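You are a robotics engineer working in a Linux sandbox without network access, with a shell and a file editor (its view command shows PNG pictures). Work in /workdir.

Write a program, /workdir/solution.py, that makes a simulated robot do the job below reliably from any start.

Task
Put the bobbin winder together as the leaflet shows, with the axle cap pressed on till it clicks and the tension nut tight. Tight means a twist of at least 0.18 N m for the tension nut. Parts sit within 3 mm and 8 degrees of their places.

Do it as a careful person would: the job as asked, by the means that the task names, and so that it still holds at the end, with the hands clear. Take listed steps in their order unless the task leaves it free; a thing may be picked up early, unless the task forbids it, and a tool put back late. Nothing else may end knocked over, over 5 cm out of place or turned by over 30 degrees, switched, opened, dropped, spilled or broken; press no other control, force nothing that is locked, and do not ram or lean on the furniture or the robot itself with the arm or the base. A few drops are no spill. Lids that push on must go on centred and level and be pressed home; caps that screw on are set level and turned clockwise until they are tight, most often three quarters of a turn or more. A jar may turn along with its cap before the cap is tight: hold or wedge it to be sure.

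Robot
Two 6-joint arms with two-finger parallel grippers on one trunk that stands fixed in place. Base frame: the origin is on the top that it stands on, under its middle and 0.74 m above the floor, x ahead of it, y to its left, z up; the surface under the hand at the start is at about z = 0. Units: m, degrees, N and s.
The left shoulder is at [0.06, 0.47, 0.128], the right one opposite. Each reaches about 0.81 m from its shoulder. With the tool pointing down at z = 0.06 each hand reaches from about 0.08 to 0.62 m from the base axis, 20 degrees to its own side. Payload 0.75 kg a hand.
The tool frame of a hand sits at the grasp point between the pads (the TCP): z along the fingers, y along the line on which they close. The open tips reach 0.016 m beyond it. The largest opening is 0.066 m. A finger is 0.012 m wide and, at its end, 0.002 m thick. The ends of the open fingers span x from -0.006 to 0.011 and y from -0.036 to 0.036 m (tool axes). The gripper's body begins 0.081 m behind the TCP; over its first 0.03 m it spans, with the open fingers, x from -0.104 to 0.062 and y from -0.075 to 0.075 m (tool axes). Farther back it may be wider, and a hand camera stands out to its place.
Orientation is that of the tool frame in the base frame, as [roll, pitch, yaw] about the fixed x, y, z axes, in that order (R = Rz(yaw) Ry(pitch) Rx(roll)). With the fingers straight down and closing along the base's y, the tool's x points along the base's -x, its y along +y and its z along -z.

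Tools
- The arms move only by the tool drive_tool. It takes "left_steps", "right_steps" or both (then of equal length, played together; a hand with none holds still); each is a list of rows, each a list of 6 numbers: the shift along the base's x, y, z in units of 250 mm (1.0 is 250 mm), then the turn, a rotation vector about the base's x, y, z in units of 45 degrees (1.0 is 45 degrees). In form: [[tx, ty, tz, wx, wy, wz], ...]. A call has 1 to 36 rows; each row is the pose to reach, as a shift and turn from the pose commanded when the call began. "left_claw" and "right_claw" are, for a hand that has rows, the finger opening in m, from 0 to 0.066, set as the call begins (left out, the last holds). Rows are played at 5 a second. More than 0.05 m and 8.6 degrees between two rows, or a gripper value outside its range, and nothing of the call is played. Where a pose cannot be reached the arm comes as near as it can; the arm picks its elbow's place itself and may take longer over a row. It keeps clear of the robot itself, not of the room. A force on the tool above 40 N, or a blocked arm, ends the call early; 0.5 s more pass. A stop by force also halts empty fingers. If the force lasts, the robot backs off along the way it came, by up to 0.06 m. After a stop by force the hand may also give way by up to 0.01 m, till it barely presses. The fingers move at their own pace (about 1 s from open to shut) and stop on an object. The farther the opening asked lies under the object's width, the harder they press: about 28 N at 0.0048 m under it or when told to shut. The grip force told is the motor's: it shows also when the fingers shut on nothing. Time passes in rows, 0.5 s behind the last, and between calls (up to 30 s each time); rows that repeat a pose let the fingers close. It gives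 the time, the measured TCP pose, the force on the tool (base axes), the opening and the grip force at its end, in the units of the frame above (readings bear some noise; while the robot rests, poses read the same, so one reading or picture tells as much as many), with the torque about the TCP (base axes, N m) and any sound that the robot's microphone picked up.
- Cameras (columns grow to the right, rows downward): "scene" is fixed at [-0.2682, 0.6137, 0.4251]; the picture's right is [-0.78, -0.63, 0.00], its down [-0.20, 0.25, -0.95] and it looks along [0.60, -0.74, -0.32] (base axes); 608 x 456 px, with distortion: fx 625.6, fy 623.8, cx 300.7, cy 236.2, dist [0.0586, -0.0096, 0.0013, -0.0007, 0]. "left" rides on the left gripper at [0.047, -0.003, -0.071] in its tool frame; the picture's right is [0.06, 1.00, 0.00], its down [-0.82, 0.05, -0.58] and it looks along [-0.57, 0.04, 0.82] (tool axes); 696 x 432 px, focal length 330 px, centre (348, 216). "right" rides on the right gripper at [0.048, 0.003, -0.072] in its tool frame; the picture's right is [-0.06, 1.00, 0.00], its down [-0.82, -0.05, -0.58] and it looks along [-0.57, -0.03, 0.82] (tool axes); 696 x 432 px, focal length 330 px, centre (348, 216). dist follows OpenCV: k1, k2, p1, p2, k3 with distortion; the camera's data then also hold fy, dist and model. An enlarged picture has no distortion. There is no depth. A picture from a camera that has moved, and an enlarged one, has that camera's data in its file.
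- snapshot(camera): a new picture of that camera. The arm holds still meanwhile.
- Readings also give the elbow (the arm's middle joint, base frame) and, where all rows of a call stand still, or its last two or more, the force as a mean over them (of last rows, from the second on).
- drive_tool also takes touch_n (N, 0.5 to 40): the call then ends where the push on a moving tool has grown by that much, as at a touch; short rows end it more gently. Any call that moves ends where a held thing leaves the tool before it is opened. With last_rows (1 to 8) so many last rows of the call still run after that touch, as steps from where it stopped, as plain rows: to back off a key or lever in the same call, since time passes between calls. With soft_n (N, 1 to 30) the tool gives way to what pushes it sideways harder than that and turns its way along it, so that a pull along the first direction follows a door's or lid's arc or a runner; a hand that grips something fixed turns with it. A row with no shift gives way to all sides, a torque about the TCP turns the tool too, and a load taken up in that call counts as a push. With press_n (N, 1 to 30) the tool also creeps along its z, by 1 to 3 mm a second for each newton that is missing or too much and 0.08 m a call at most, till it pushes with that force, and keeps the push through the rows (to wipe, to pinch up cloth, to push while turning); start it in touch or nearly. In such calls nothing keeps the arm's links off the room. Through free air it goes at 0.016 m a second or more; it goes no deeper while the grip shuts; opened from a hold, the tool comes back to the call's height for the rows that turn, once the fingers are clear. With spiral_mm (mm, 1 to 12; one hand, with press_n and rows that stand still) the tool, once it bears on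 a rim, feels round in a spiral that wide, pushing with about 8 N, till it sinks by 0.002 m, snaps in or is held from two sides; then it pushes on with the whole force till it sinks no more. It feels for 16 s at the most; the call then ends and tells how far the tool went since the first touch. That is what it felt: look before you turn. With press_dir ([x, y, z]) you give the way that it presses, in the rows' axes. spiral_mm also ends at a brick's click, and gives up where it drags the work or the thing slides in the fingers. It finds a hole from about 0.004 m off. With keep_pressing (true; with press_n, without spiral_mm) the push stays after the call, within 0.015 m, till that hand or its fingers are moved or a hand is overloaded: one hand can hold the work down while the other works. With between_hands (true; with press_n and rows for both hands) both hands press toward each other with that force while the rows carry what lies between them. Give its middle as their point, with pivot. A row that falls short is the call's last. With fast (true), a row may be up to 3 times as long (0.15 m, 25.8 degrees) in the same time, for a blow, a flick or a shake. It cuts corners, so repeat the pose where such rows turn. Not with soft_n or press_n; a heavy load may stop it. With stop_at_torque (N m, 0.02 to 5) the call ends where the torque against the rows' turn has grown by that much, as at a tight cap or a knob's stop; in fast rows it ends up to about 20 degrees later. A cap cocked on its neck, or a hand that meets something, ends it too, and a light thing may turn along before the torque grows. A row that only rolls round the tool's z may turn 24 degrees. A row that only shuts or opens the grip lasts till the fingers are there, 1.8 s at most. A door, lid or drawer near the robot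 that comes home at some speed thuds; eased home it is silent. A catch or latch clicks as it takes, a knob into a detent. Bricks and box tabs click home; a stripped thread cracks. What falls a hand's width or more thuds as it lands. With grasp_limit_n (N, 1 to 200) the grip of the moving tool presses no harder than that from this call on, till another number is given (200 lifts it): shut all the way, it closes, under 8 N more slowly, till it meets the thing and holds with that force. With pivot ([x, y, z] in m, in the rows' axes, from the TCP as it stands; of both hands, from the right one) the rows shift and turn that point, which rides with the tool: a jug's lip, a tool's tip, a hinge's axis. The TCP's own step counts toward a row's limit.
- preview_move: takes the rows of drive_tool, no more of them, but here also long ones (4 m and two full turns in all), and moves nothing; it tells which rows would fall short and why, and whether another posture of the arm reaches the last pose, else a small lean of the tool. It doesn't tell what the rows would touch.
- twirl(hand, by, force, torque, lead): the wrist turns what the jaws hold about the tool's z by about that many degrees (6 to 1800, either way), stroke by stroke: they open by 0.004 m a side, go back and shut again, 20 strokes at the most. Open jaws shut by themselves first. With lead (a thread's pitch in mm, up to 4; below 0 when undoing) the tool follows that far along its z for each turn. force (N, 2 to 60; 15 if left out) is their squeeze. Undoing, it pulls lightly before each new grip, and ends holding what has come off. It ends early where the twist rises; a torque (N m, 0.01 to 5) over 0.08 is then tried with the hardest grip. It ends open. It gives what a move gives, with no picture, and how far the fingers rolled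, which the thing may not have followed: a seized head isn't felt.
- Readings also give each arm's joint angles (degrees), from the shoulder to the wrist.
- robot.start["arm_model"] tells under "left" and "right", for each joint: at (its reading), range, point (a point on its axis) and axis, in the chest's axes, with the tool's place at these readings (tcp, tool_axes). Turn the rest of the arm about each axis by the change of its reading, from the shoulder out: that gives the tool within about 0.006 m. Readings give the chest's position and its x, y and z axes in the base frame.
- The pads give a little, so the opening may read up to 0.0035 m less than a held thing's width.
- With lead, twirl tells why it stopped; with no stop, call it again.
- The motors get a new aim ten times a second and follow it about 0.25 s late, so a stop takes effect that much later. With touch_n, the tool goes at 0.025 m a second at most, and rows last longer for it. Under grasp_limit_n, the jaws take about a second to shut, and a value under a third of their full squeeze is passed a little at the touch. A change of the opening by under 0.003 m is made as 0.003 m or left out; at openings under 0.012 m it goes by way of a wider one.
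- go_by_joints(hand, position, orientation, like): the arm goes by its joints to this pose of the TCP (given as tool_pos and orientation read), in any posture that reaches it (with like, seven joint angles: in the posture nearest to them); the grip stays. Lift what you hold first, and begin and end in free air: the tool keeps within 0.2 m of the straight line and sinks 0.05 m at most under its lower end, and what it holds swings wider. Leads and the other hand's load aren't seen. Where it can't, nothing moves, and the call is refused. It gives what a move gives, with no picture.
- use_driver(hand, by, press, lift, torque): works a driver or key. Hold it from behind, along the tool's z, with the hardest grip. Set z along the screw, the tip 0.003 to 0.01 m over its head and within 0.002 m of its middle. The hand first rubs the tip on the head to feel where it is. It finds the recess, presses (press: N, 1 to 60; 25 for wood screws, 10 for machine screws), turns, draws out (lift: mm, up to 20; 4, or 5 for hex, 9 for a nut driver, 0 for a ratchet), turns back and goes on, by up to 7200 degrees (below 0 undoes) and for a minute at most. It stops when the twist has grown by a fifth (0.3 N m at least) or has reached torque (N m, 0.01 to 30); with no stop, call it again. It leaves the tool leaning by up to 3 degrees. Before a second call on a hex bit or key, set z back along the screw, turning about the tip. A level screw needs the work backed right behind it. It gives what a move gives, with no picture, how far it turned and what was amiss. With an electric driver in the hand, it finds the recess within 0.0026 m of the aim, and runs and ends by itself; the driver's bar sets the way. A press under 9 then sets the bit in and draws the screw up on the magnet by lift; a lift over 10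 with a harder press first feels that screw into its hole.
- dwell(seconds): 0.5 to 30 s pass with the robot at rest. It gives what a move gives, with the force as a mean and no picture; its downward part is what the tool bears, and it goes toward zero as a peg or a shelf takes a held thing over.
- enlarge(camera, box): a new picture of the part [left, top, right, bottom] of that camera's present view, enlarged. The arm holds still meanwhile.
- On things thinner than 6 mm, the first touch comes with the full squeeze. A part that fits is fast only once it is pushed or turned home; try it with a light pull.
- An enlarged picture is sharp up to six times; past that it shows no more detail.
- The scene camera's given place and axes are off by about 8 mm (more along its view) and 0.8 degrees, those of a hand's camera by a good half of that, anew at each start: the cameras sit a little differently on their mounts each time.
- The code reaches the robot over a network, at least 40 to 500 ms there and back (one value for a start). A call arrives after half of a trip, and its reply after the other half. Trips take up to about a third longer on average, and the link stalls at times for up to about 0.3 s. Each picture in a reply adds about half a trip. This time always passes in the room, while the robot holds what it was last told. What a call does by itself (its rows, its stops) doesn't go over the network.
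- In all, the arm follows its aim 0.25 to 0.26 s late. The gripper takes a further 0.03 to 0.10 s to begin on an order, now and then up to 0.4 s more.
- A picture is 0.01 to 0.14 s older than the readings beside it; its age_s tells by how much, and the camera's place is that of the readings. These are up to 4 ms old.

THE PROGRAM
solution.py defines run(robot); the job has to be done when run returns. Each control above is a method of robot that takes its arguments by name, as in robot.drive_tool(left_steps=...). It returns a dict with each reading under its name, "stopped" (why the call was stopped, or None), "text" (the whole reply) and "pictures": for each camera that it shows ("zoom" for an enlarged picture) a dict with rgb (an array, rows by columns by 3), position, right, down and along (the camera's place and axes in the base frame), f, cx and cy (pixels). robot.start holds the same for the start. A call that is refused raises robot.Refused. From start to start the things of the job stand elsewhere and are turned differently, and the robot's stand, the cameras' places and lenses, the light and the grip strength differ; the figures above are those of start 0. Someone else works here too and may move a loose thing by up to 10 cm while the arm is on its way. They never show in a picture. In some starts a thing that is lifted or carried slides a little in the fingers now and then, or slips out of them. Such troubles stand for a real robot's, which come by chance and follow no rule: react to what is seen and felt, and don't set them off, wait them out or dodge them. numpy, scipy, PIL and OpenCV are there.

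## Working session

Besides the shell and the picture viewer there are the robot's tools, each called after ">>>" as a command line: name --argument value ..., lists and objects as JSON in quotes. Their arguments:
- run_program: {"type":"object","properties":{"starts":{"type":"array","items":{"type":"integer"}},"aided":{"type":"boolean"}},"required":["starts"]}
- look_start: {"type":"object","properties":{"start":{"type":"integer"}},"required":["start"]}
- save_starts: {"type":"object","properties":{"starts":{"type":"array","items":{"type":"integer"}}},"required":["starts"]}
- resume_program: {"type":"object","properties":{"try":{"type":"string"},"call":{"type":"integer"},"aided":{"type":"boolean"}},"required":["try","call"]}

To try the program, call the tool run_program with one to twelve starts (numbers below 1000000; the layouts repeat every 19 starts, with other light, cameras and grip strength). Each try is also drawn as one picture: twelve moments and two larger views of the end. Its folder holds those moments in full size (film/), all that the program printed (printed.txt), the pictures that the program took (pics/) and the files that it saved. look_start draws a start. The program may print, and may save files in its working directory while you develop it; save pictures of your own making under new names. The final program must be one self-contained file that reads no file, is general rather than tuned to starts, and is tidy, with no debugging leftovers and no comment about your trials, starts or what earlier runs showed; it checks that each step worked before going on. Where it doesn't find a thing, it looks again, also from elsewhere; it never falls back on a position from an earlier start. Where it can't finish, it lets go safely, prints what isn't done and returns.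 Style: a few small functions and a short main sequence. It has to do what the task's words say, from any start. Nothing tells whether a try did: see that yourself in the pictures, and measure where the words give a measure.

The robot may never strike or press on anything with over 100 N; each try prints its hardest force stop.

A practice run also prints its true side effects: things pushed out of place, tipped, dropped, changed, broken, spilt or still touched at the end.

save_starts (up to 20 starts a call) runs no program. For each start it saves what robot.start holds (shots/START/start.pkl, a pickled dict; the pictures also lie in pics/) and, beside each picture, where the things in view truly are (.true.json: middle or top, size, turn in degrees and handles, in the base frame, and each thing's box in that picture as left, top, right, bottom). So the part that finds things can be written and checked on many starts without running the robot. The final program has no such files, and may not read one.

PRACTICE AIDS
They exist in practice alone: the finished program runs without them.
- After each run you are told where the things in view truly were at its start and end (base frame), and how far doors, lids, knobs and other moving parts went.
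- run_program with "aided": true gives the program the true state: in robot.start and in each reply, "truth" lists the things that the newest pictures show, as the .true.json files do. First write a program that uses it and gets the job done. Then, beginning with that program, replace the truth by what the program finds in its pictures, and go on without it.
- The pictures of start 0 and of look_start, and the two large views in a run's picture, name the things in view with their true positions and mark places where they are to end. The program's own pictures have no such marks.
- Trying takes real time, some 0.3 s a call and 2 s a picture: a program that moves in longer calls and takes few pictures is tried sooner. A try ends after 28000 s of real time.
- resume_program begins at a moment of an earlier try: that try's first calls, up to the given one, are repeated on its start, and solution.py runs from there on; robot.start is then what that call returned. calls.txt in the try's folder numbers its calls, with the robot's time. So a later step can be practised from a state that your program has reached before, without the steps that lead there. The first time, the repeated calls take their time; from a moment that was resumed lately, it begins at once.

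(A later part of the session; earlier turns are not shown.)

```bash
cd /workdir && cat src/a_head.py src/b_model.py src/c_vision.py
```

```text
"""Puts the bobbin winder together in the order of its leaflet.

The hand cameras measure the fingers, the winder base and each part by fitting their outlines to
the edges in a picture. Lengths are in m unless they are multiplied by MM, angles in degrees unless
they are joint angles. A pose is a 4 x 4 matrix in the robot's base frame.
"""
from collections import namedtuple
from contextlib import suppress
from dataclasses import dataclass, replace
from functools import cached_property, lru_cache, partial
from itertools import chain, cycle, groupby, islice, product

import cv2
import numpy as np
from scipy.ndimage import gaussian_filter1d, maximum_filter
from scipy.optimize import least_squares
from scipy.spatial.transform import Rotation

MM = 0.001
X, Y, Z = np.eye(3)


# ---------------------------------------------------------------- poses

def unit(v):
    return v / np.maximum(np.linalg.norm(v, axis=-1, keepdims=True), 1e-12)


def frame(rotation=np.eye(3), position=(0, 0, 0)):
    pose = np.eye(4)
    pose[:3, :3], pose[:3, 3] = rotation, position
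    return pose


def inverse(pose):
    return frame(pose[:3, :3].T, -pose[:3, 3] @ pose[:3, :3])


def carry(pose, points):
    return np.asarray(points) @ pose[:3, :3].T + pose[:3, 3]


def shifted(pose, by):
    return frame(pose[:3, :3], pose[:3, 3] + by)


def spin(rotvec):
    """The rotation matrix of a rotation vector in radians."""
    return cv2.Rodrigues(np.asarray(rotvec, float))[0]


def turn(axis, degrees):
    return spin(np.radians(degrees) * axis)


def turn_onto(a, b):
    """The least rotation that takes the direction a to the direction b."""
    axis = np.cross(a, b)
    return spin(unit(axis) * np.arctan2(np.linalg.norm(axis), a @ b))


def turned(pose, rotation, about):
    return frame(rotation @ pose[:3, :3], about + rotation @ (pose[:3, 3] - about))


def difference(a, b):
    """Shift and rotation vector that lead from pose a to pose b."""
    return np.r_[b[:3, 3] - a[:3, 3], Rotation.from_matrix(b[:3, :3] @ a[:3, :3].T).as_rotvec()]


def moved(pose, by):
    return frame(spin(by[3:]) @ pose[:3, :3], pose[:3, 3] + by[:3])


def angle(a, b):
    return np.degrees(np.arccos(np.clip(unit(a) @ unit(b), -1, 1)))


def heading(v):
    return np.degrees(np.arctan2(v[1], v[0]))


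def wrapped(degrees):
    return (degrees + 180) % 360 - 180


def upright(pose):
    return frame(turn_onto(pose[:3, 2], Z) @ pose[:3, :3], pose[:3, 3])


def spun(pose, yaw):
    return pose @ frame(turn(Z, yaw))


def pointing_down(yaw=0.0, lean=0.0):
    """Tool axes: the hand camera faces along yaw, and lean tips the fingers back toward it."""
    return turn(Z, yaw) @ turn(Y, lean) @ np.diag([-1.0, 1.0, -1.0])


# ---------------------------------------------------------------- the things of the job

Pin = namedtuple("Pin", "foot radius top collar seat")


@dataclass(eq=False)
class Part:
    """A turned part. Its frame is in the middle of its underside, which ends at the height seat.

    rings are its edges (radius, height) and drums its solid lengths (radius, bottom, top). The
    fingers take it where it has this width, round the height grip and with their tips not below tips.
    play is how far above its seat it stays till it is screwed down.
    tints are the colours that it may have beside the grey board: how much redder, yellower and lighter.
    """
    name: str
    pin: Pin
    rings: np.ndarray
    drums: np.ndarray
    tints: list
    radius: float
    height: float
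    seat: float
    width: float
    grip: float
    tips: float
    play: float = 0.0

    @property
    def size(self):
        """How far it reaches from its middle."""
        return np.hypot(self.radius, self.height / 2)


def pin_in_mm(x, y, *sizes):
    return Pin(np.array([x, y, 0]) * MM, *np.multiply(sizes, MM))


def part_in_mm(name, pin, tints, rings, drums, **sizes):
    rings, drums = np.multiply(rings, MM), np.multiply(drums, MM)
    return Part(name, pin, rings, drums, tints, *rings.max(0), **{key: size * MM for key, size in sizes.items()})


RED, GREEN, ORANGE = [(0.63, 0.02, -0.18)], [(-0.35, 0.39, -0.19)], [(0.48, 0.4, -0.28)]
BLACK, STEEL = [(0, 0, -0.33), (0.2, 0.24, -0.33)], [(0.04, 0.03, 0.1)]
BRASS = [(0.23, 0.84, -0.15), (0.12, 0.6, 0.1), (0, 0.2, 0.25)]

# The winder base's frame is in the middle of its plate's top, x toward the axle.
PLATE, PLATE_ROUNDING, PLATE_TOP = np.array([220, 124, 20]) * MM, 3 * MM, 26 * MM
BOARD = np.array([330, 600, 6]) * MM
AXLE = pin_in_mm(52, 0, 5, 44.8, 11, 3.9)
STUB = pin_in_mm(-6, 0, 3, 23.6, 7, 3.9)
STUD = pin_in_mm(-62, -32, 3, 42.5, 8, 18)
SPOOL_PIN = pin_in_mm(-78, 32, 3, 52.8, 0, 0)
SHAFT = pin_in_mm(-6, 0, 2.8, 45, 8, 30)
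PINS = (AXLE, STUB, STUD, SPOOL_PIN)

SPINDLE = part_in_mm("tyred spindle", STUB, BLACK,
                     [(4, 0), (7.6, 0), (12.5, 1.5), (12.5, 10.5), (8, 12), (8, 25.5), (7.5, 26), (2.8, 26), (2.8, 40), (1.8, 41)],
                     [(12.5, 1.5, 10.5), (8, 12, 25.5), (2.8, 26, 40)], seat=4, width=16, grip=21, tips=15)
WHEEL = part_in_mm("crank wheel", AXLE, RED, [(45, 1), (45, 11), (44, 12), (39, 12), (37, 9), (13, 9), (13, 29.3), (5.25, 29.3)],
                   [(45, 1, 9), (13, 9, 29.3)], seat=4, width=26, grip=22, tips=14)
HANDLE = part_in_mm("crank handle", None, None, [(7, 12), (7, 39.5), (4.5, 42)], [(7, 12, 39.5)], seat=0, width=14, grip=0, tips=0)
HANDLE_FOOT = 34 * MM * X
CAP = part_in_mm("axle cap", AXLE, BLACK, [(6.7, 0), (11, 0), (11, 13), (8, 16)], [(11, 0, 13), (8, 13, 16)], seat=35, width=22, grip=8, tips=2)
DISC = part_in_mm("tension disc", STUD, STEEL, [(15, 0.5), (15, 3.5), (14.5, 4), (4.3, 4)], [(15, 0.5, 3.5)],
                  seat=18, width=30, grip=2, tips=-6)
UPPER_DISC = replace(DISC, name="second tension disc", seat=DISC.seat + DISC.height)
NUT = part_in_mm("tension nut", STUD, BRASS, [(4.1, 0), (8, 0), (12.8, 5), (12, 15), (4.1, 15)], [(8, 0, 5), (12.8, 5, 14)],
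                 seat=26, width=26, grip=9.5, tips=2, play=6.5)
BOBBIN = part_in_mm("bobbin", SHAFT, BRASS, [(3.15, 0), (10.2, 0), (10.2, 0.8), (10.2, 11.2), (10.2, 12), (3.15, 12)],
                    [(10.2, 0, 0.8), (4.1, 0.8, 11.2), (10.2, 11.2, 12)], seat=30, width=20.4, grip=6, tips=-5)
FELT = part_in_mm("spool felt", SPOOL_PIN, GREEN, [(20, 0.5), (20, 4.5), (19.5, 5), (4.6, 5), (3.6, 4)], [(20, 0.5, 4.5)],
                  seat=0, width=40, grip=2.5, tips=-5.5)
SPOOL = part_in_mm("thread spool", SPOOL_PIN, ORANGE, [(3.6, 0), (15.6, 0), (15.6, 3), (14.7, 3), (15.6, 53), (15.6, 56), (3.6, 56)],
                   [(15.6, 0, 3), (14.7, 3, 53), (15.6, 53, 56)], seat=5, width=31, grip=47, tips=38)
PARTS = (SPINDLE, WHEEL, CAP, DISC, UPPER_DISC, NUT, BOBBIN, FELT, SPOOL)
REVERSIBLE = (DISC, UPPER_DISC, BOBBIN, FELT, SPOOL)

# A finger in the tool frame, y counted from its inner face: what it covers in a picture, and its
# edges there (from, to, the way out, samples).
TIP = np.array([3, 0, 16]) * MM
FINGER_COVER = np.array([(7.8, 0, 16), (7.8, 1.6, 16), (15.8, 19, -24), (15.8, 300, -24), (-28, 300, -55),
                         (-28, 7, -55), (-1.8, 0, 15.5)]) * MM
FINGER_EDGES = (((7.8, 1.6, 16), (11.8, 10.25, -3.8), (0, 1, 1), 16),
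                ((-1.8, -0.1, 15.5), (-12.5, 2.9, -13.8), (0, -1, 0), 18),
                ((7.8, 0.05, 16), (-1.8, -0.1, 15.5), (0, -1, 1), 12),
                ((7.8, 0.05, 16), (7.8, 1.6, 16), (1, 0, 1), 2))


# ---------------------------------------------------------------- pictures

def camera_pose(picture):
    axes = np.array([picture["right"], picture["down"], picture["along"]]).T
    return frame(Rotation.from_matrix(axes).as_matrix(), picture["position"])


class View:
    """A picture with its camera and, for a hand camera, the pose and opening of that hand."""

    def __init__(self, picture, camera, tool=None, gap=0.0):
        self.rgb, self.camera, self.tool, self.gap = picture["rgb"], camera, tool, gap
        self.eye, self.f = camera[:3, 3], picture["f"]
        self.middle = np.array([picture["cx"], picture["cy"]]) - 0.5
        self.size = np.array(self.rgb.shape[1::-1])
        if "dist" in picture:
            lens = np.array([[self.f, 0, self.middle[0]], [0, picture["fy"], self.middle[1]], [0, 0, 1]])
            pinhole = np.array([[self.f, 0, self.middle[0]], [0, self.f, self.middle[1]], [0, 0, 1]])
            self.rgb = cv2.undistort(self.rgb, lens, np.asarray(picture["dist"], float), None, pinhole)

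    def place(self, tool, mount):
        self.tool, self.camera, self.eye = tool, tool @ mount, carry(tool, mount[:3, 3])

    def depth(self, points):
        return np.maximum((points - self.eye) @ self.camera[:3, 2], 2 * MM)

    def pixels(self, points):
        across = (points - self.eye) @ self.camera[:3, :2]
        return self.middle + self.f * across / self.depth(points)[..., None]

    def on_level(self, pixels, height):
        """Where the rays through these pixels meet a level plane."""
        rays = (np.asarray(pixels) - self.middle) / self.f @ self.camera[:3, :2].T + self.camera[:3, 2]
        return self.eye + rays * (height - self.eye[2]) / np.minimum(rays[..., 2:], -0.01)

    @cached_property
    def colour(self):
        return cv2.GaussianBlur(self.rgb.astype(np.float32), (0, 0), 0.7)

    @cached_property
    def teal(self):
        red, green = self.colour[..., 0], self.colour[..., 1]
        return (green - red) / (cv2.GaussianBlur(green, (0, 0), 6) + 30)

    @cached_property
    def dark(self):
        return 0.5 / (1 + (self.colour.mean(2) / 75) ** 3)

    def channel(self, kind):
        return self.dark if kind == DARK_INSIDE else self.teal

    @cached_property
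    def blind(self):
        """The pixels at the picture's border and on the fingers."""
        free = np.ones(self.rgb.shape[:2], np.uint8)
        for side in (1, -1) if self.tool is not None else ():
            corners = (FINGER_COVER + self.gap / 2 * Y) * [1, side, 1]
            cv2.fillPoly(free, [self.pixels(carry(self.tool, corners)).astype(np.int32)], 0)
        blind = cv2.distanceTransform(free, cv2.DIST_L2, 3) < self.f * 0.009
        blind[:4] = blind[-4:] = blind[:, :4] = blind[:, -4:] = True
        return blind

    def shows(self, points):
        column, row = np.moveaxis(np.clip(self.pixels(points), 0, self.size - 1).astype(int), -1, 0)
        return ~self.blind[row, column]


def sample(image, pixels):
    pixels = np.asarray(pixels, np.float32)
    return cv2.remap(image, pixels[..., 0], pixels[..., 1], cv2.INTER_LINEAR, borderMode=cv2.BORDER_REPLICATE)


# ---------------------------------------------------------------- outlines
# An outline is an array with one row for each sample of an edge: its point, its tangent, the way
# out of the shape and what to look for there.

ANY_EDGE, TEAL_INSIDE, TEAL_OUTSIDE, DARK_INSIDE = 0, 1, -1, 2


def samples(points, tangents, outward, kind):
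    return np.hstack([*np.broadcast_arrays(points, tangents, outward), np.full((len(points), 1), kind)])


def circle(middle, radius, count, kind=ANY_EDGE):
    angles = (np.arange(count) + 0.5) * 2 * np.pi / count
    outward = np.stack([np.cos(angles), np.sin(angles), 0 * angles], 1)
    return samples(middle + radius * outward, np.cross(Z, outward), outward, kind)


def flank(a, b, radius, eye, toward, count, kind=ANY_EDGE):
    """One side of the silhouette of a rod from a to b."""
    along = unit(b - a)
    to_eye = eye - a - along * ((eye - a) @ along)
    across = unit(np.cross(along, to_eye))
    share = min(radius / np.linalg.norm(to_eye), 1.0)
    outward = unit(to_eye) * share + across * np.sign(across @ toward) * np.sqrt(1 - share ** 2)
    points = a + np.outer((np.arange(count) + 0.5) / count, b - a)
    return samples(points + radius * outward, along, outward, kind)


def behind(points, eye, drums):
    """Which points upright drums (x, y, radius, bottom, top) hide from the eye."""
    rays, hidden = eye - points, np.zeros(len(points), bool)
    rise = np.where(abs(rays[:, 2]) < 1e-9, 1e-9, rays[:, 2])
    for x, y, radius, bottom, top in drums:
        ends = np.sort([(bottom - points[:, 2]) / rise, (top - points[:, 2]) / rise], axis=0)
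        first, last = np.maximum(ends[0], 0), np.minimum(ends[1], 1)
        offsets = points[:, :2] - [x, y]
        nearest = np.clip(-(offsets * rays[:, :2]).sum(1) / ((rays[:, :2] ** 2).sum(1) + 1e-12), first, last)
        hidden |= (last > first) & (np.linalg.norm(offsets + nearest[:, None] * rays[:, :2], axis=1) < radius)
    return hidden


def part_outline(part, eye):
    rows = [circle(height * Z, radius, int(np.clip(radius / MM * 5, 20, 100))) for radius, height in part.rings]
    for radius, bottom, top in part.drums:
        count = int((top - bottom) / (1.6 * MM))
        if count >= 3 and np.linalg.norm(eye[:2]) > 1.3 * radius:
            rows += [flank(bottom * Z, top * Z, radius, eye, side * np.cross(Z, eye), count) for side in (1, -1)]
    rows = np.vstack(rows)
    solid = [(0, 0, radius - 0.15 * MM, bottom + 0.1 * MM, top - 0.1 * MM) for radius, bottom, top in part.drums]
    return rows[~behind(rows[:, :3], eye, solid)]


def base_outline(eye, fitted=()):
    """The rim of the plate and the bright faces of its pins where they show against it."""
    rows, half = [], PLATE[:2] / 2 - PLATE_ROUNDING
    for k, (out, along) in enumerate(((X, Y), (Y, X))):
        for side in (1, -1):
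            middle, reach = side * half[k] * out - PLATE_ROUNDING * Z, (half[1 - k] - 4 * MM) * along
            if side * eye[k] < half[k] + 2 * PLATE_ROUNDING:
                rows.append(flank(middle - reach, middle + reach, PLATE_ROUNDING, eye, side * out + Z,
                                  (36, 60)[k], TEAL_INSIDE))
    pins = [(*pin.foot[:2], pin.radius + MM, 0, pin.top - 3 * MM) for pin in PINS]
    parts = [(*part.pin.foot[:2], part.radius + 2 * MM, 0, part.seat + part.height + 4 * MM) for part in fitted]
    faces = np.vstack([circle(pin.foot + (pin.top - MM) * Z, pin.radius, 20, TEAL_OUTSIDE) for pin in PINS]
                      + [circle(pin.foot + pin.seat * Z, pin.collar, 44, TEAL_OUTSIDE) for pin in PINS if pin.collar])
    backdrop = eye + (faces[:, :3] - eye) * eye[2] / (eye[2] - faces[:, 2:3])
    rows = np.vstack(rows + [faces[(abs(backdrop[:, :2]) < PLATE[:2] / 2).all(1) & ~behind(backdrop, eye, parts)]])
    return rows[~behind(rows[:, :3], eye, pins + parts)]


def board_outline(eye):
    corners = np.array([(1, 1, 1), (-1, 1, 1), (-1, -1, 1), (1, -1, 1)]) * BOARD / 2
    return np.vstack([samples(np.linspace(a, b, 40), unit(b - a), np.cross(unit(b - a), Z), TEAL_INSIDE)
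                      for a, b in zip(corners, np.roll(corners, -1, 0))])


def finger_outline(gap):
    rows = []
    for a, b, outward, count in FINGER_EDGES:
        points = (a + np.outer((np.arange(count) + 0.5) / count, np.subtract(b, a))) * MM + gap / 2 * Y
        rows += [samples(points * mirror, unit(np.subtract(b, a)) * mirror, np.multiply(outward, mirror), DARK_INSIDE)
                 for mirror in ([1, 1, 1], [1, -1, 1])]
    return np.vstack(rows)


# ---------------------------------------------------------------- fitting outlines to pictures

Fit = namedtuple("Fit", "pose share count spread")
NO_FIT = Fit(np.eye(4), 0.0, 0, np.eye(6))


def placed_outline(view, outline, pose, hidden=None):
    """The samples that the view shows: their points, their normals in the picture and their kinds."""
    rows = outline(carry(inverse(pose), view.eye))
    points = carry(pose, rows[:, :3])
    shown = view.shows(points)
    if hidden:
        shown &= ~hidden(view, points)
    rows, points = rows[shown], points[shown]
    pixels = view.pixels(points)
    tangents, outward = (view.pixels(points + 1e-4 * rows[:, k:k + 3] @ pose[:3, :3].T) - pixels for k in (3, 6))
    normals = unit(tangents[:, ::-1] * [-1, 1])
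    return points, normals * np.where((normals * outward).sum(1) < 0, -1, 1)[:, None], rows[:, 9]


def nearest_edges(view, points, normals, kinds, reach):
    """Pixels of the best edge along each normal, and which samples found one."""
    pixels = view.pixels(points)
    limits = np.maximum(reach * view.f / view.depth(points), 2.0)[:, None]
    steps = np.arange(-np.ceil(limits.max()) - 3, np.ceil(limits.max()) + 3.1, 0.5)
    lines = pixels[:, None] + steps[:, None] * normals[:, None]
    beside = (normals[:, ::-1] * [-1, 1])[:, None]

    def slopes(image):
        return 2 * gaussian_filter1d(sum(sample(image, lines + k * beside) for k in (-1.5, 0, 1.5)) / 3, 1.6, 1, 1)

    if kinds.any():
        strength = -slopes(view.channel(kinds[0])) * np.sign(kinds)[:, None] / 0.009
    else:
        strength = np.linalg.norm(slopes(view.colour), axis=2) / 2.2
    peaks = (strength >= np.roll(strength, 1, 1)) & (strength > np.roll(strength, -1, 1))
    peaks &= (strength > 1) & (abs(steps) <= limits)
    best = np.clip((peaks * np.sqrt(abs(strength)) * np.exp(-0.5 * (steps / limits) ** 2)).argmax(1), 1, len(steps) - 2)
    a, b, c = (strength[np.arange(len(best)), best + k] for k in (-1, 0, 1))
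    offsets = steps[best] + np.clip(0.25 * (a - c) / np.minimum(a - 2 * b + c, -1e-9), -0.25, 0.25)
    return pixels + offsets[:, None] * normals, peaks.any(1)


def misfits(view, pose, local, normals, edges):
    """How far samples lie from their edges, the derivative by the pose, and the noise, all in m."""
    points = carry(pose, local)
    pixels, scale = view.pixels(points), view.depth(points) / view.f
    by_shift = np.c_[normals, -((pixels - view.middle) * normals).sum(1) / view.f] @ view.camera[:3, :3].T
    return (((pixels - edges) * normals).sum(1) * scale, np.c_[by_shift, np.cross(points - pose[:3, 3], by_shift)],
            np.hypot(0.3 * scale, 0.05 * MM))


def fit(views, outline, pose, reaches, guess, shift, tilt, hidden=None):
    """Draws the pose onto the edges, looking for them within each reach (mm) in turn.

    shift and tilt tell how far the guess may be off. The fit holds the pose, the share and count
    of the samples that lie on an edge, and the covariance of the pose.
    """
    prior = np.diag(np.r_[shift * np.ones(3), np.radians(tilt) * np.ones(3)] ** -2.0)
    for reach in np.multiply(reaches, MM):
        matches, shown = [], 0
        for view in views:
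            points, normals, kinds = placed_outline(view, outline, pose, hidden)
            if len(points):
                edges, found = nearest_edges(view, points, normals, kinds, reach)
                matches.append((view, carry(inverse(pose), points[found]), normals[found], edges[found]))
                shown += len(points)
        if not matches:
            return Fit(pose, 0.0, 0, np.linalg.inv(prior))
        for _ in range(4):
            errors, slopes, noise = map(np.concatenate, zip(*(misfits(m[0], pose, *m[1:]) for m in matches)))
            width = np.maximum(reach / 4, 1.5 * noise)
            weights = 1 / (1 + (errors / width) ** 2) ** 2 / (2 * width) ** 2
            stiffness = (slopes.T * weights) @ slopes + prior
            pose = moved(pose, np.linalg.solve(stiffness, prior @ difference(pose, guess) - slopes.T @ (weights * errors)))
    count = int((abs(errors) < 2.5 * noise).sum())
    return Fit(pose, count / shown, count, np.linalg.inv(stiffness))


def merit(found):
    return found.count * found.share ** 0.5


def best_of(fits):
    return max(fits, key=merit, default=NO_FIT)


@lru_cache(4)
def edge_field(view, kind, blur):
    """The slope of the channel in which edges of this kind show; for any edge, the colours' structure tensor."""
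    if kind:
        image = cv2.GaussianBlur(view.channel(kind), (0, 0), blur)
        field = np.dstack([cv2.Sobel(image, -1, *d) / 8 for d in ((1, 0), (0, 1))])
    else:
        gx, gy = (cv2.Sobel(np.log(view.colour + 20), -1, *d) / 8 for d in ((1, 0), (0, 1)))
        field = cv2.GaussianBlur(np.dstack([(gx * gx).sum(2), (gx * gy).sum(2), (gy * gy).sum(2)]), (0, 0), blur)
    return field * ~view.blind[..., None]


def edge_support(view, points, normals, kinds, shifts, step):
    """For each shift of the samples, how well edges run along them (0 to 1)."""
    blur = max(round(1.2 * step * view.f / view.depth(points).mean()) / 2, 0.8)
    field = edge_field(view, kinds[0], blur)
    scores, (nx, ny) = [], normals.T.astype(np.float32)
    for some in np.array_split(shifts, len(shifts) // 4000 + 1):
        values = np.moveaxis(sample(field, view.pixels(points + some[:, None])), -1, 0)
        if kinds.any():
            gx, gy = values
            strength = (-(gx * nx + gy * ny) * np.sign(kinds) - abs(gx * ny - gy * nx)) * blur / 0.03
        else:
            xx, xy, yy = values
            across = np.maximum(xx * nx * nx + 2 * xy * nx * ny + yy * ny * ny, 0)
            strength = (np.sqrt(across) - np.sqrt(np.maximum(xx + yy - across, 0))) * np.sqrt(blur) / 0.05
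        strength = np.maximum(strength, 0)
        scores.append((strength / (1 + strength)).mean(1))
    return np.concatenate(scores)


def search(view, outline, pose, span, rise, step, hidden=None, keep=3):
    """The poses with the most edge support, within span beside the given one and rise along the ray."""
    points, normals, kinds = placed_outline(view, outline, pose, hidden)
    if len(points) < 10:
        return []
    ray = unit(pose[:3, 3] - view.eye)
    beside = unit(np.cross(view.camera[:3, 1], ray))
    counts = int(span / step), int(span / step), int(rise / (5 * step))
    grid = np.stack(np.meshgrid(*(np.arange(-n, n + 1) for n in counts), indexing="ij"), -1)
    shifts = grid @ (step * np.array([beside, np.cross(ray, beside), 5 * ray]))
    every = slice(None, None, max(1, len(points) // 70))
    scores = edge_support(view, points[every], normals[every], kinds[every], shifts.reshape(-1, 3), step)
    scores = scores.reshape(grid.shape[:3])
    peaks = scores == maximum_filter(scores, (5, 5, 9))
    return [shifted(pose, shift) for shift in shifts[peaks][np.argsort(-scores[peaks])[:keep]]]


def fit_fingers(view, tool, gap):
    rows = finger_outline(gap)
    return best_of(fit([view], lambda eye: rows, pose, (3, 2, 1, 0.6, 0.6), pose, 0.02, 0.4)
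                   for pose in search(view, lambda eye: rows, tool, 0.016, 0.028, 0.0008))


def fit_base(views, guess, shift, tilt, fitted=(), hidden=None):
    """The winder base, near a guess that is off by about that shift and tilt."""
    outline = partial(base_outline, fitted=fitted)
    starts, reaches = [guess], (3, 2, 1, 0.6, 0.6)
    if np.max(shift) > 3 * MM:
        starts += search(views[0], outline, guess, 2.5 * shift, 2 * shift, 0.003, hidden, keep=2)
        reaches = (8, 6, 4) + reaches
    return best_of(fit(views, outline, start, reaches, guess, shift, tilt, hidden) for start in starts)


def find_base(view, fitted=(), hidden=None):
    """The winder base, looked for all round the biggest teal patch."""
    grid = np.stack(np.meshgrid(np.arange(0, 0.6, 0.004), np.arange(-0.4, 0.4, 0.004), [PLATE_TOP]), -1)[:, :, 0]
    teal = (sample(view.teal, view.pixels(grid)) > 0.12) & view.shows(grid)
    count, patches, stats, _ = cv2.connectedComponentsWithStats(cv2.erode(teal.astype(np.uint8), np.ones((5, 5))))
    if count < 2 or stats[1:, cv2.CC_STAT_AREA].max() < 250:
        return NO_FIT
    middle = grid[patches == 1 + stats[1:, cv2.CC_STAT_AREA].argmax()].mean(0)
    found = best_of(fit_base([view], frame(turn(Z, yaw), middle), 0.02, 5.0, fitted, hidden) for yaw in range(0, 360, 10))
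    return best_of(fit_base([view], spun(found.pose, yaw), 0.01, 5.0, fitted, hidden) for yaw in (0, 180))


def find_board(views, base):
    """The board on which the winder base stands."""
    guess = frame(position=base[:3, 3] * [1, 1, 0])
    starts = [frame(position=pose[:3, 3] * [1, 1, 0]) for view in views for pose in search(view, board_outline, guess, 0.16, 0, 0.005)]
    return best_of(fit(views, board_outline, start, (30, 20, 12, 8, 4), start, (0.1, 0.1, MM), (0.1, 0.1, 10)) for start in starts)


def find_handle(view, wheel):
    """The wheel's pose, turned till its x points at the wooden handle, which is yellower than the wheel."""
    yaws = np.arange(0, 360, 2)
    poses = [spun(wheel, yaw) for yaw in yaws]
    points = np.array([carry(pose, HANDLE_FOOT + np.outer(np.linspace(0.014, 0.04, 10), Z)) for pose in poses])
    red, green, blue = np.moveaxis(sample(view.colour, view.pixels(points)), -1, 0)
    wooden = np.clip((green - blue) / (red + 20), 0, 0.2) * view.shows(points)
    return poses[gaussian_filter1d(wooden @ np.linspace(2, 1, 10), 3, mode="wrap").argmax()]


def fit_part(view, part, guess, shift, tilt, hidden=None):
    """A part, near a guess that is off by about that shift (one figure, or one for each axis) and tilt."""
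    outline, step = partial(part_outline, part), max(part.radius / 22, 0.8 * MM)

    def fitted(start):
        return fit([view], outline, start, (2, 1.5, 1, 0.6, 0.4), guess, shift, tilt, hidden)

    found = best_of(map(fitted, [guess] + search(view, outline, guess, 2.5 * np.max(shift), 2 * np.min(shift), step, hidden)))
    ray = unit(found.pose[:3, 3] - view.eye)
    return best_of([found] + [fitted(shifted(found.pose, k * MM * ray)) for k in (-8, -4, 4, 8)])


def resting(part, rotation, point):
    """The part turned so, with its middle over the point and its lowest edge at the point's height."""
    (radii, heights), axis = part.rings.T, rotation[:, 2]
    lowest = (heights * axis[2] - radii * np.hypot(*axis[:2])).min()
    return frame(rotation, point - axis * [1, 1, 0] * part.height / 2 - lowest * Z)


def ways_to_lie(view, part, point, hidden):
    """Fits of a part near this point of the table: the best one upright and the best few turned any way."""
    outline, span, fits = partial(part_outline, part), 6 * MM + part.size / 2, []
    around, reaches = max(16, part.size / MM * 0.9), np.geomspace(span / MM / 3, 1.5, 5)
    for tilt in np.arange(0, 46 if part is WHEEL else 113 if part in REVERSIBLE else 181, 22.5):
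        for yaw in np.linspace(0, 360, int(around * np.sin(np.radians(tilt)) + 1), endpoint=False):
            guess = resting(part, turn(Z, yaw) @ turn(Y, tilt), point + 3 * MM * Z)
            fits += [fit([view], outline, start, reaches, start, 8 * MM, 15.0, hidden)
                     for start in search(view, outline, guess, span, 0, span / 10, hidden, keep=3 if tilt == 0 else 1)]
        if tilt == 0:
            standing, fits = best_of(fit_part(view, part, found.pose, 4 * MM, 4.0, hidden) for found in fits), []
            if standing.share > 0.72:
                break
    return [standing] + [fit_part(view, part, found.pose, 3 * MM, 8.0, hidden) for found in sorted(fits, key=merit)[-5:]]
```

```bash
cd /workdir && cat src/d_arm.py src/e_bench.py src/f_survey.py
```

```text
# ---------------------------------------------------------------- the arms

JOINTS = [0, 1, 3, 4, 5, 6]
PLAY = np.radians([0.22, 0.62, 0.4, 0.12, 0.08, 0.28])  # how far each joint trails its aim
LEAST_MOVE = np.radians(0.08)
SWING = np.radians([-20, 76.3])  # the first joint's room between the wall and the trunk
LEAST_BEND = np.radians(10)  # a straighter wrist flips round
LONGEST_REACH = 0.588  # from shoulder to wrist
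ELBOW_ROOM = 0.03  # how far an elbow may swing out beyond its shoulder, toward the wall
OPEN = 0.066


class Trouble(Exception):
    """A step did not work out."""


def turn_between(axis, a, b):
    """The turn about the axis, in radians, that brings a nearest to b."""
    return np.arctan2(axis @ np.cross(a, b), a @ b - (a @ axis) * (b @ axis))


class Chain:
    """The kinematics of an arm, from the model that the robot gives."""

    def __init__(self, model, chest):
        self.rest, self.limits = np.radians(model["at"])[JOINTS], np.radians(np.add(model["range"], [2, -2]))[JOINTS]
        self.limits[0], self.limits[4, 0] = SWING, LEAST_BEND
        self.points, self.axes = carry(chest, model["point"])[JOINTS], unit(np.array(model["axis"])[JOINTS])
        self.tool = frame(Rotation.from_matrix(np.transpose(model["tool_axes"])).as_matrix(), carry(chest, model["tcp"]))
        self.shoulder, self.elbow, self.wrist = self.points[[1, 2, 4]]
        self.wrist_in_tool = carry(inverse(self.tool), self.wrist)

    def link(self, joints, count):
        """How the link behind so many joints has moved from its rest."""
        motion = np.eye(4)
        for point, axis, change in list(zip(self.points, self.axes, joints - self.rest))[:count]:
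            rotation = spin(axis * change)
            motion = motion @ frame(rotation, point - rotation @ point)
        return motion

    def pose(self, joints):
        return self.link(joints, 6) @ self.tool

    def solve(self, pose):
        """The joint angles for a pose, elbow up and wrist bent down; out of reach, the arm is stretched."""
        axes, upper, fore = self.axes, self.elbow - self.shoulder, self.wrist - self.elbow
        reach, change = carry(pose, self.wrist_in_tool) - self.shoulder, np.zeros(6)
        change[0] = turn_between(axes[0], upper + fore, reach)
        cosine = (reach @ reach - upper @ upper - fore @ fore) / (2 * np.linalg.norm(upper) * np.linalg.norm(fore))
        change[2] = np.arccos(np.clip(cosine, -1, 1)) - turn_between(axes[2], upper, fore)
        change[1] = turn_between(axes[1], upper + spin(axes[2] * change[2]) @ fore, reach @ spin(axes[0] * change[0]))
        hand = self.link(self.rest + change, 3)[:3, :3].T @ pose[:3, :3] @ self.tool[:3, :3].T
        outward = axes[5] * np.sign(axes[5] @ self.tool[:3, 2])
        change[4] = np.radians(angle(fore, hand @ outward)) - turn_between(axes[4], fore, outward)
        change[3] = turn_between(axes[3], spin(axes[4] * change[4]) @ outward, hand @ outward)
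        roll = (spin(axes[3] * change[3]) @ spin(axes[4] * change[4])).T @ hand
        change[5] = turn_between(axes[5], axes[4], roll @ axes[4])
        return (self.rest + change + np.pi) % (2 * np.pi) - np.pi


class Arm:
    """One arm with its hand and camera. Poses are true ones: the readings put right by offsets."""

    def __init__(self, robot, name):
        self.robot, self.name, self.side = robot, name, 1 if name == "left" else -1
        self.chain = Chain(robot.start["arm_model"][name], frame(position=robot.start["chest position"]))
        self.offsets, self.lag = np.zeros(6), np.zeros(6)
        self.load = self.held = None  # the part in the fingers, and its pose in the tool frame
        self.clicked = False
        self.mishaps = []  # the poses in which a step has failed
        self.lookout_sides = cycle((0.2, 0.11, 0.29))  # how far to its side it goes to look round, by turns
        self.note(robot.start)
        self.command = frame(turn_onto(self.pose[:3, 2], -Z) @ self.pose[:3, :3], self.pose[:3, 3])
        self.sag = self.chain.solve(self.command) - self.joints
        self.lens = robot.start["pictures"][name]
        self.told_mount = inverse(self.pose) @ camera_pose(self.lens)
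        self.mount = self.measured_mount(self.lens)

    def measured_mount(self, picture):
        """The camera's pose in the tool frame, from where it sees the open fingers."""
        for _ in range(3):
            view = View(picture, camera_pose(picture))
            fingers = fit_fingers(view, view.camera @ inverse(self.told_mount), self.gap)
            if fingers.share > 0.6:
                return inverse(fingers.pose) @ view.camera
            self.follow(self.route([shifted(self.pose, 0.03 * self.side * Y)]))
            picture = self.robot.snapshot(camera=self.name)["pictures"][self.name]
        raise Trouble(f"the {self.name} camera does not make out the fingers")

    def note(self, reply):
        rotation = Rotation.from_euler("xyz", reply[f"{self.name}_orientation"], degrees=True).as_matrix()
        self.joints = self.chain.solve(frame(rotation, reply[f"{self.name}_tool_pos"]))
        self.gap, self.twist = reply[f"{self.name}_finger_gap"], -rotation[:, 2] @ reply[f"{self.name}_wrist_torque"]
        self.clicked |= any(sound in str(reply.get("heard")) for sound in ("snap", "click"))
        return reply

    @property
    def pose(self):
        return self.pose_at(self.joints)

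    def pose_at(self, joints):
        return self.chain.pose(joints + self.offsets)

    def joints_for(self, pose):
        return self.chain.solve(pose) - self.offsets

    def elbow_out(self, joints):
        return self.side * (carry(self.chain.link(joints, 2), self.chain.elbow) - self.chain.shoulder)[1]

    def strain(self, pose):
        """0 for a pose well within the arm's range, 1 at its limit and more beyond it."""
        joints = self.joints_for(pose)
        to_limits = np.degrees(np.minimum(joints - self.chain.limits[:, 0], self.chain.limits[:, 1] - joints))
        reach = np.linalg.norm(carry(pose, self.chain.wrist_in_tool) - self.chain.shoulder)
        return max(0, *(1 - (to_limits - [1.5, 3, 3, 13, 2, 13]) / 6), 1 + (reach - LONGEST_REACH) / 0.03,
                   self.elbow_out(joints) / ELBOW_ROOM)

    def mishaps_near(self, pose):
        weights = 1, 1, 0.3, 0.08, 0.08, 0.08
        return sum(np.linalg.norm(difference(mishap, pose) * weights) < 0.035 for mishap in self.mishaps)

    def within_reach(self, pose):
        """The pose, drawn in if it lies too far out, or pushed out if the elbow has no room."""
        out = carry(pose, self.chain.wrist_in_tool) - self.chain.shoulder
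        beyond = np.linalg.norm(out[:2]) - np.sqrt((LONGEST_REACH + MM) ** 2 - out[2] ** 2)
        pose = shifted(pose, -max(beyond, 0) * unit(out * [1, 1, 0]))
        while self.elbow_out(self.joints_for(pose)) > ELBOW_ROOM + 3 * MM:
            pose = shifted(pose, 2 * MM * unit(out * [1, 1, 0]))
        return pose

    def view_of(self, picture):
        self.joints = self.chain.solve(camera_pose(picture) @ inverse(self.told_mount))
        return View(picture, self.pose @ self.mount, self.pose, self.gap)

    def look(self):
        return self.view_of(self.robot.snapshot(camera=self.name)["pictures"][self.name])

    def look_at(self, point, reach):
        """An enlarged picture of all within reach of the point."""
        wide = View(self.lens, self.pose @ self.mount)
        half = wide.size / 2 * np.clip(2 * reach * wide.f / wide.depth(point) / wide.size[1], 0.2, 1)
        middle = np.clip(wide.pixels(point), half, wide.size - half)
        box = np.r_[middle - half, middle + half].round().astype(int).tolist()
        return self.view_of(self.robot.enlarge(camera=self.name, box=box)["pictures"]["zoom"])

    def send(self, aims, **options):
        """Plays rows of joint angles. Each joint ends short of its command by its sag and its lag."""
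        poses = [self.chain.pose(np.clip(aim + self.sag, *self.chain.limits.T)) for aim in aims]
        first = difference(self.command, poses[0])
        count = int(max(np.linalg.norm(first[:3]) / 0.045, np.linalg.norm(first[3:]) / 0.14)) + 1
        rows = [first * k / count for k in range(1, count)] + [difference(self.command, pose) for pose in poses]
        rows = (rows / np.repeat([0.25, np.pi / 4], 3)).tolist()
        try:
            reply = self.note(self.robot.drive_tool(**{f"{self.name}_steps": rows}, **options))
        except self.robot.Refused as refusal:
            raise Trouble(f"a move of the {self.name} arm was refused: {refusal}") from refusal
        reply["short"] = reply["stopped"] or "out of reach" in reply["text"]
        self.command = self.chain.pose(self.joints + self.sag) if reply["short"] else poses[-1]
        self.lag = self.chain.solve(self.command) - self.sag - self.joints
        return reply

    def drive(self, path, free=True, **options):
        """Leads each joint along the path by its play. With free, nothing is touched, so the sag shows."""
        before, lag, aims = self.joints, self.lag, []
        for last, joints in zip([before, *path], path):
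            lag = np.where(abs(joints - last) > LEAST_MOVE, np.sign(joints - last) * PLAY, lag)
            aims.append(joints + lag)
        reply = self.send(aims, **options)
        if free and not reply["short"]:
            way = abs(self.joints - before)
            sagged = (self.lag - lag) * (1 - np.exp(-0.5 * (way > np.radians(0.03)) - way.max() / 0.1))
            self.sag, self.lag = self.sag + sagged, self.lag - sagged
        return reply

    def follow(self, path, **options):
        for start in range(0, len(path), 30):
            stopped = self.drive(path[start:start + 30], **options)["stopped"]
            if stopped:
                raise Trouble(f"the {self.name} arm was stopped: {stopped}")

    def route(self, poses, step=0.03):
        """Rows of joint angles that take the hand straight from pose to pose, turning as its joints allow."""
        rows = [self.joints]
        for pose in map(self.within_reach, poses):
            first, change = rows[-1], self.joints_for(pose) - rows[-1]
            probes = [self.pose_at(first + share * change) for share in np.linspace(0, 1, 5)]
            start, shift = probes[0][:3, 3], pose[:3, 3] - probes[0][:3, 3]
            turning = 4 * max(np.linalg.norm(difference(a, b)[3:]) for a, b in zip(probes, probes[1:]))
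            count = int(max(np.linalg.norm(shift) / step, turning / 0.1)) + 1
            way = (frame(self.pose_at(first + share * change)[:3, :3], start + share * shift) for share in np.arange(1, count + 1) / count)
            rows += map(self.joints_for, map(self.within_reach, way))
        return rows[1:]

    def settle(self, pose, within):
        """Goes straight to the pose and corrects till it is within that distance; the height counts a third."""
        def off(pose):
            return np.linalg.norm(difference(pose, aim) * [1, 1, 0.33, 0.03, 0.03, 0.01])

        aim, sag = self.within_reach(pose), self.sag
        if off(pose) > within + 2 * MM:
            raise Trouble(f"the {self.name} hand cannot reach its place")
        for _ in range(6):
            if off(self.pose) > within:
                self.follow(self.route([aim], 0.015))
        if off(self.pose) > within + 3 * MM:
            self.sag = sag
            self.ease()
            raise Trouble(f"the {self.name} hand does not get to its place")

    def lower(self, pose, step=3 * MM, **options):
        """Goes slowly to a pose where something may be in the way. Tells how far above it the hand stays."""
        path = self.route([pose], step)
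        stopped = self.drive(path + path[-1:], free=False, **options)["stopped"]
        if stopped:
            raise Trouble(f"the {self.name} arm was stopped: {stopped}")
        return self.pose[2, 3] - pose[2, 3]

    def sweep(self, poses, **options):
        """Goes through poses a few degrees apart. Tells whether it was stopped on the way."""
        path = [self.joints_for(pose) for pose in poses]
        return any(self.drive(rows, free=False, **options)["stopped"] for rows in np.array_split(path, len(path) // 25 + 1))

    def ease(self):
        """Takes back the push that the arm has built up against something."""
        aim = self.joints + np.clip(self.lag, -PLAY / 2, PLAY / 2)
        self.send([aim, aim])

    def rise(self, by, step=0.01):
        self.follow(self.route([shifted(self.pose, by * Z)], step))

    def set_gap(self, gap):
        self.send([self.joints + self.lag] * 2, **{f"{self.name}_claw": float(min(gap, OPEN))})

    def grips(self, part):
        return -4 * MM < self.gap - part.width < 2.5 * MM

# ---------------------------------------------------------------- the room and the ways through it

CRUISE = 0.125  # the height of the fingertips, or of what they carry, on the way
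ROBOT = [(0, 0, 0.05, 0, 0.08), (0, 0, 0.028, 0, 0.6),  # the trunk, and the feet and turrets of the arms
         *((0.06, y, radius, 0, top) for y in (0.47, -0.47) for radius, top in ((0.085, 0.02), (0.06, 0.18)))]
LEAFLET_GAP, LEAFLET_SLOPE = 0.015, 0.3  # it stands behind the board and leans away


def box_points(low, high, spacing):
    """Points on the faces of a box."""
    points = np.array(list(product(*(np.linspace(a, b, int((b - a) / spacing) + 2) for a, b in zip(low, high)))))
    return points[((points == low) | (points == high)).any(1)]


@lru_cache
def hand_points(gap):
    """Points all over the fingers, the gripper's body, the camera and the wrist, in the tool frame."""
    fingers = [(x, side * (gap / 2 / MM + y), 16 - up) for up in (0, 4, 8, 13, 19, 26, 33, 41, 50, 59, 68, 77, 87)
               for x in np.linspace(-1.8 - 0.36 * up, 7.8 + 0.2 * min(up, 40), 3 + up // 14)
               for y in np.linspace(0, min(1.6 + 0.437 * up, 30), 2 + up // 18) for side in (1, -1)]
    return MM * np.vstack([fingers, box_points((-40, -75, -111), (45, 75, -78), 10),
                           box_points((-104, -30, -150), (-40, 30, -78), 11), box_points((30, -25, -125), (72, 25, -63), 11),
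                           box_points((-45, -45, -240), (45, 45, -111), 31)])


def part_drums(part, place):
    """Upright drums (x, y, radius, bottom, top) that make up a part at this place."""
    if angle(place[:3, 2], Z) > 15:
        x, y, z = carry(place, part.height / 2 * Z)
        return [(x, y, part.size, 0, z + part.radius)]
    x, y, z = place[:3, 3]
    drums = [(x, y, radius, z + bottom, z + top) for radius, bottom, top in part.drums]
    return drums + (part_drums(HANDLE, place @ frame(position=HANDLE_FOOT)) if part is WHEEL else [])


def beside_plate(base, points):
    """How far the points lie outside the outline of the winder base's plate."""
    return (abs(carry(inverse(base), points))[..., :2] - PLATE[:2] / 2).max(-1)


class Bench:
    """The arms, and what is known of the board, the winder base and the parts."""

    def __init__(self, robot):
        self.arms = [Arm(robot, "left"), Arm(robot, "right")]
        self.board = self.base = None
        self.loose, self.fitted, self.pegs = {}, [], []

    def seat(self, part):
        return self.base @ frame(position=part.pin.foot + part.seat * Z)

    def places(self):
        return [*self.loose.items(), *((part, self.seat(part)) for part in self.fitted)]

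    def has_room(self, part, pose):
        """Whether the part can be at this pose: not sunk in, not afloat and not where another one is."""
        middle = carry(pose, part.height / 2 * Z)
        above = pose[2, 3] - resting(part, pose[:3, :3], middle)[2, 3] + middle[2] - self.level(middle)
        others = [carry(place, other.height / 2 * Z) for other, place in self.places() if other is not part]
        return -7 * MM < above < 0.045 and all(np.linalg.norm(middle - other) > 7 * MM for other in others)

    def clicked(self):
        """Whether a click has been heard since a part was last taken."""
        return any(arm.clicked for arm in self.arms)

    def drums(self, without=None):
        drums = ROBOT + self.pegs
        for pin in PINS:
            x, y, z = carry(self.base, pin.foot)
            drums += [(x, y, pin.radius, z, z + pin.top), (x, y, pin.collar, z, z + pin.seat)]
        return drums + [drum for part, place in self.places() if part is not without for drum in part_drums(part, place)]

    def level(self, points):
        """The height of the table, the board or the plate under the points."""
        on_board = (abs(carry(inverse(self.board), points))[..., :2] < BOARD[:2] / 2).all(-1)
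        return np.where(beside_plate(self.base, points) < 0, PLATE_TOP, on_board * BOARD[2])

    def clearance(self, tool, gap, drums):
        """How far the hand keeps from these drums, the table, the plate, the leaflet and whatever lies beside the board."""
        points, (x, y, radius, _, top) = carry(tool, hand_points(round(gap, 3))), np.transpose(drums)[..., None]
        to_drums = np.maximum(np.hypot(points[:, 0] - x, points[:, 1] - y) - radius, points[:, 2] - top)
        high = points[points[:, 2] > carry(tool, TIP)[2] + 0.015]
        to_plate = (abs(carry(inverse(self.base), points) + PLATE[2] * Z) - PLATE * [0.5, 0.5, 1]).max(1)
        ahead, beside, up = carry(inverse(self.board), high).T
        to_leaflet = np.maximum(BOARD[0] / 2 + LEAFLET_GAP + LEAFLET_SLOPE * up - ahead, abs(beside) - 0.24)
        to_clutter = np.maximum(BOARD[1] / 2 + 0.09 - abs(beside), up - 0.12)
        body = points[carry(inverse(tool), points)[:, 2] < -0.06]
        over_plate = self.level(carry(tool, TIP)) == PLATE_TOP
        return min(to_drums.min(), to_leaflet.min(), to_clutter.min(), (body[:, 2] - self.level(body)).min(),
                   np.inf if over_plate else to_plate.min())

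    def path_to(self, arm, goal):
        """Rows of joint angles that take the hand up, across and down to the goal."""
        def cruising(pose):
            lowest = min(carry(pose, TIP)[2], (pose @ arm.held)[2, 3] if arm.load else np.inf)
            return shifted(pose, max(CRUISE - lowest, 0) * Z)

        def trouble_on(path):
            poses = [arm.pose_at(joints) for joints in path[::2]]
            return (max(0.02 - min(self.clearance(pose, arm.gap, ROBOT) for pose in poses), 0)
                    + 0.01 * max(max(map(arm.strain, poses)) - 1, 0) + 1e-5 * len(path))

        start, end = cruising(arm.pose), cruising(goal)
        ways = [[start, end, goal]]
        for x, y in ((0.27, 0.2), (0.24, 0.1), (0.32, 0.28)):
            hub = (x, arm.side * y, max(start[2, 3], end[2, 3]))
            ways.append([start, frame(start[:3, :3], hub), frame(end[:3, :3], hub), end, goal])
        return arm.route(ways[0]) if self.board is None else min(map(arm.route, ways), key=trouble_on)

    def go(self, arm, goal, unless_within):
        if np.linalg.norm(difference(arm.pose, goal) * [1, 1, 1, 0.1, 0.1, 0.1]) > unless_within:
            arm.follow(self.path_to(arm, goal))

    def park(self, arm):
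        self.go(arm, frame(pointing_down(-90 * arm.side), (0.3, 0.36 * arm.side, 0.26)), 0.03)

    def travel(self, arm, goal):
        """Takes the other hand out of the way and this one to the goal."""
        self.park(self.arms[arm is self.arms[0]])
        self.go(arm, goal, 0.012)

    def hidden_by(self, without=None):
        """A test for the points that the other parts hide."""
        places = self.places() + [(arm.load, arm.pose @ arm.held) for arm in self.arms if arm.load]
        drums = [drum for part, place in places if part is not without for drum in part_drums(part, place)]
        return lambda view, points: behind(points, view.eye, drums)


# ---------------------------------------------------------------- looking round

LOOKOUTS = ((0.34, 30), (0.26, 25), (0.32, -5), (0.26, -15))  # x and lean of a hand that looks down from high up
Sighting = namedtuple("Sighting", "arm joints base spread")  # the base's pose in the camera's frame


def good(found, share=0.6, count=60):
    return found.share >= share and found.count >= count


def look_round(bench, arm):
    """Pictures from high above the arm's half of the table, each with its joint angles."""
    shots, y = [], next(arm.lookout_sides)
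    for x, lean in LOOKOUTS:
        bench.travel(arm, frame(pointing_down(180, lean), (x, arm.side * y, 0.31)))
        shots.append((arm.look(), arm.joints))
    return shots


def looking_pose(arm, point, yaw, lean, distance):
    """The hand's pose in which its camera has the point at this distance, a little above the fingertips."""
    axes = pointing_down(yaw, lean)
    return frame(axes, point - axes @ (distance * turn(Y, -20) @ Z + arm.mount[:3, 3]))


def sighting_of(arm, joints, view, found):
    return [Sighting(arm, joints, inverse(view.camera) @ found.pose, found.spread)] if good(found, 0.7, 100) else []


def calibrate(bench, sightings):
    """Finds the joint offsets and camera tilts with which all sightings show the base level and in one place."""
    mounts = {arm: arm.mount for arm in bench.arms}
    start = upright(sightings[-1].arm.pose_at(sightings[-1].joints) @ sightings[-1].arm.mount @ sightings[-1].base)
    doubts = np.r_[np.radians([1.5, 0.7, 0.7, 2.5, 2.5, 2.5, 0.4, 0.4, 0.4] * 2), 0.05, 0.05, 0.2]
    noise = np.diag(np.repeat([0.5 * MM, np.radians(0.15)], 3) ** 2)
    weights = [np.linalg.inv(np.linalg.cholesky(sighting.spread + noise)) for sighting in sightings]

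    def errors(unknowns):
        values = unknowns * doubts
        for arm, own in zip(bench.arms, values[:18].reshape(2, 9)):
            arm.offsets, arm.mount = own[:6], turned(mounts[arm], spin(own[6:]), TIP)
        bench.base = frame(spin(values[20] * Z) @ start[:3, :3], (*(start[:2, 3] + values[18:20]), PLATE_TOP))
        return np.concatenate([unknowns] + [weight @ difference(bench.base, arm.pose_at(joints) @ arm.mount @ base)
                                            for weight, (arm, joints, base, _) in zip(weights, sightings)])

    left = errors(least_squares(errors, np.zeros(21), loss="soft_l1", f_scale=2.0).x)
    dbg("calib", len(sightings), F(np.degrees(bench.arms[0].offsets)), "|", F(np.degrees(bench.arms[1].offsets)), "| tilt", F(left[6:9] * .4), F(left[15:18] * .4), "rms", F(left[21:].std(), 2), F(abs(left[21:]).max()), "base", F(bench.base[:3, 3] * 1e3), F(heading(bench.base[:3, 0])))
    return left


def sight_base(bench, arm, shots):
    """Sightings of the base in these pictures and in closer ones from three sides."""
    for view, _ in sorted(shots, key=lambda shot: -(shot[0].teal > 0.12)[~shot[0].blind].sum()):
        found = find_base(view) if bench.base is None else fit_base([view], bench.base, 0.025, 5.0)
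        if good(found, 0.7, 120):
            bench.base = found.pose
            break
    if bench.base is None:
        return []
    sightings = [s for view, joints in shots for s in sighting_of(arm, joints, view, fit_base([view], bench.base, 0.015, 4.0))]
    for yaw in (-170, -90, -10):
        poses = [looking_pose(arm, bench.base[:3, 3], arm.side * yaw + aside, lean, 0.23)
                 for aside, lean in product((0, 25, -25, 50, -50), (20, 10, 30, 0, -10))]
        bench.travel(arm, min(poses, key=lambda pose: max(arm.strain(pose), 0.5)))
        view = arm.look()
        sightings += sighting_of(arm, arm.joints, view, fit_base([view], bench.base, 0.015, 4.0))
    return sightings


def survey(bench):
    """Calibrates both arms on the winder base and finds the board. Gives the pictures from above."""
    shots, sightings = {}, []
    for arm in bench.arms * 2:
        if sum(sighting.arm is arm for sighting in sightings) < 3:
            shots[arm] = look_round(bench, arm)
            sightings += sight_base(bench, arm, shots[arm])
    if not all(sum(sighting.arm is arm for sighting in sightings) >= 2 for arm in bench.arms):
        raise Trouble("the winder base was not found")
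    calibrate(bench, sightings)
    for arm in bench.arms:
        for view, joints in shots[arm]:
            view.place(arm.pose_at(joints), arm.mount)
    views = [view for arm in bench.arms for view, _ in shots[arm]]
    bench.board = upright(find_board(views, bench.base).pose)
    dbg("board", F(bench.board[:3, 3] * 1e3), F(heading(bench.board[:3, 0])))
    return views
```

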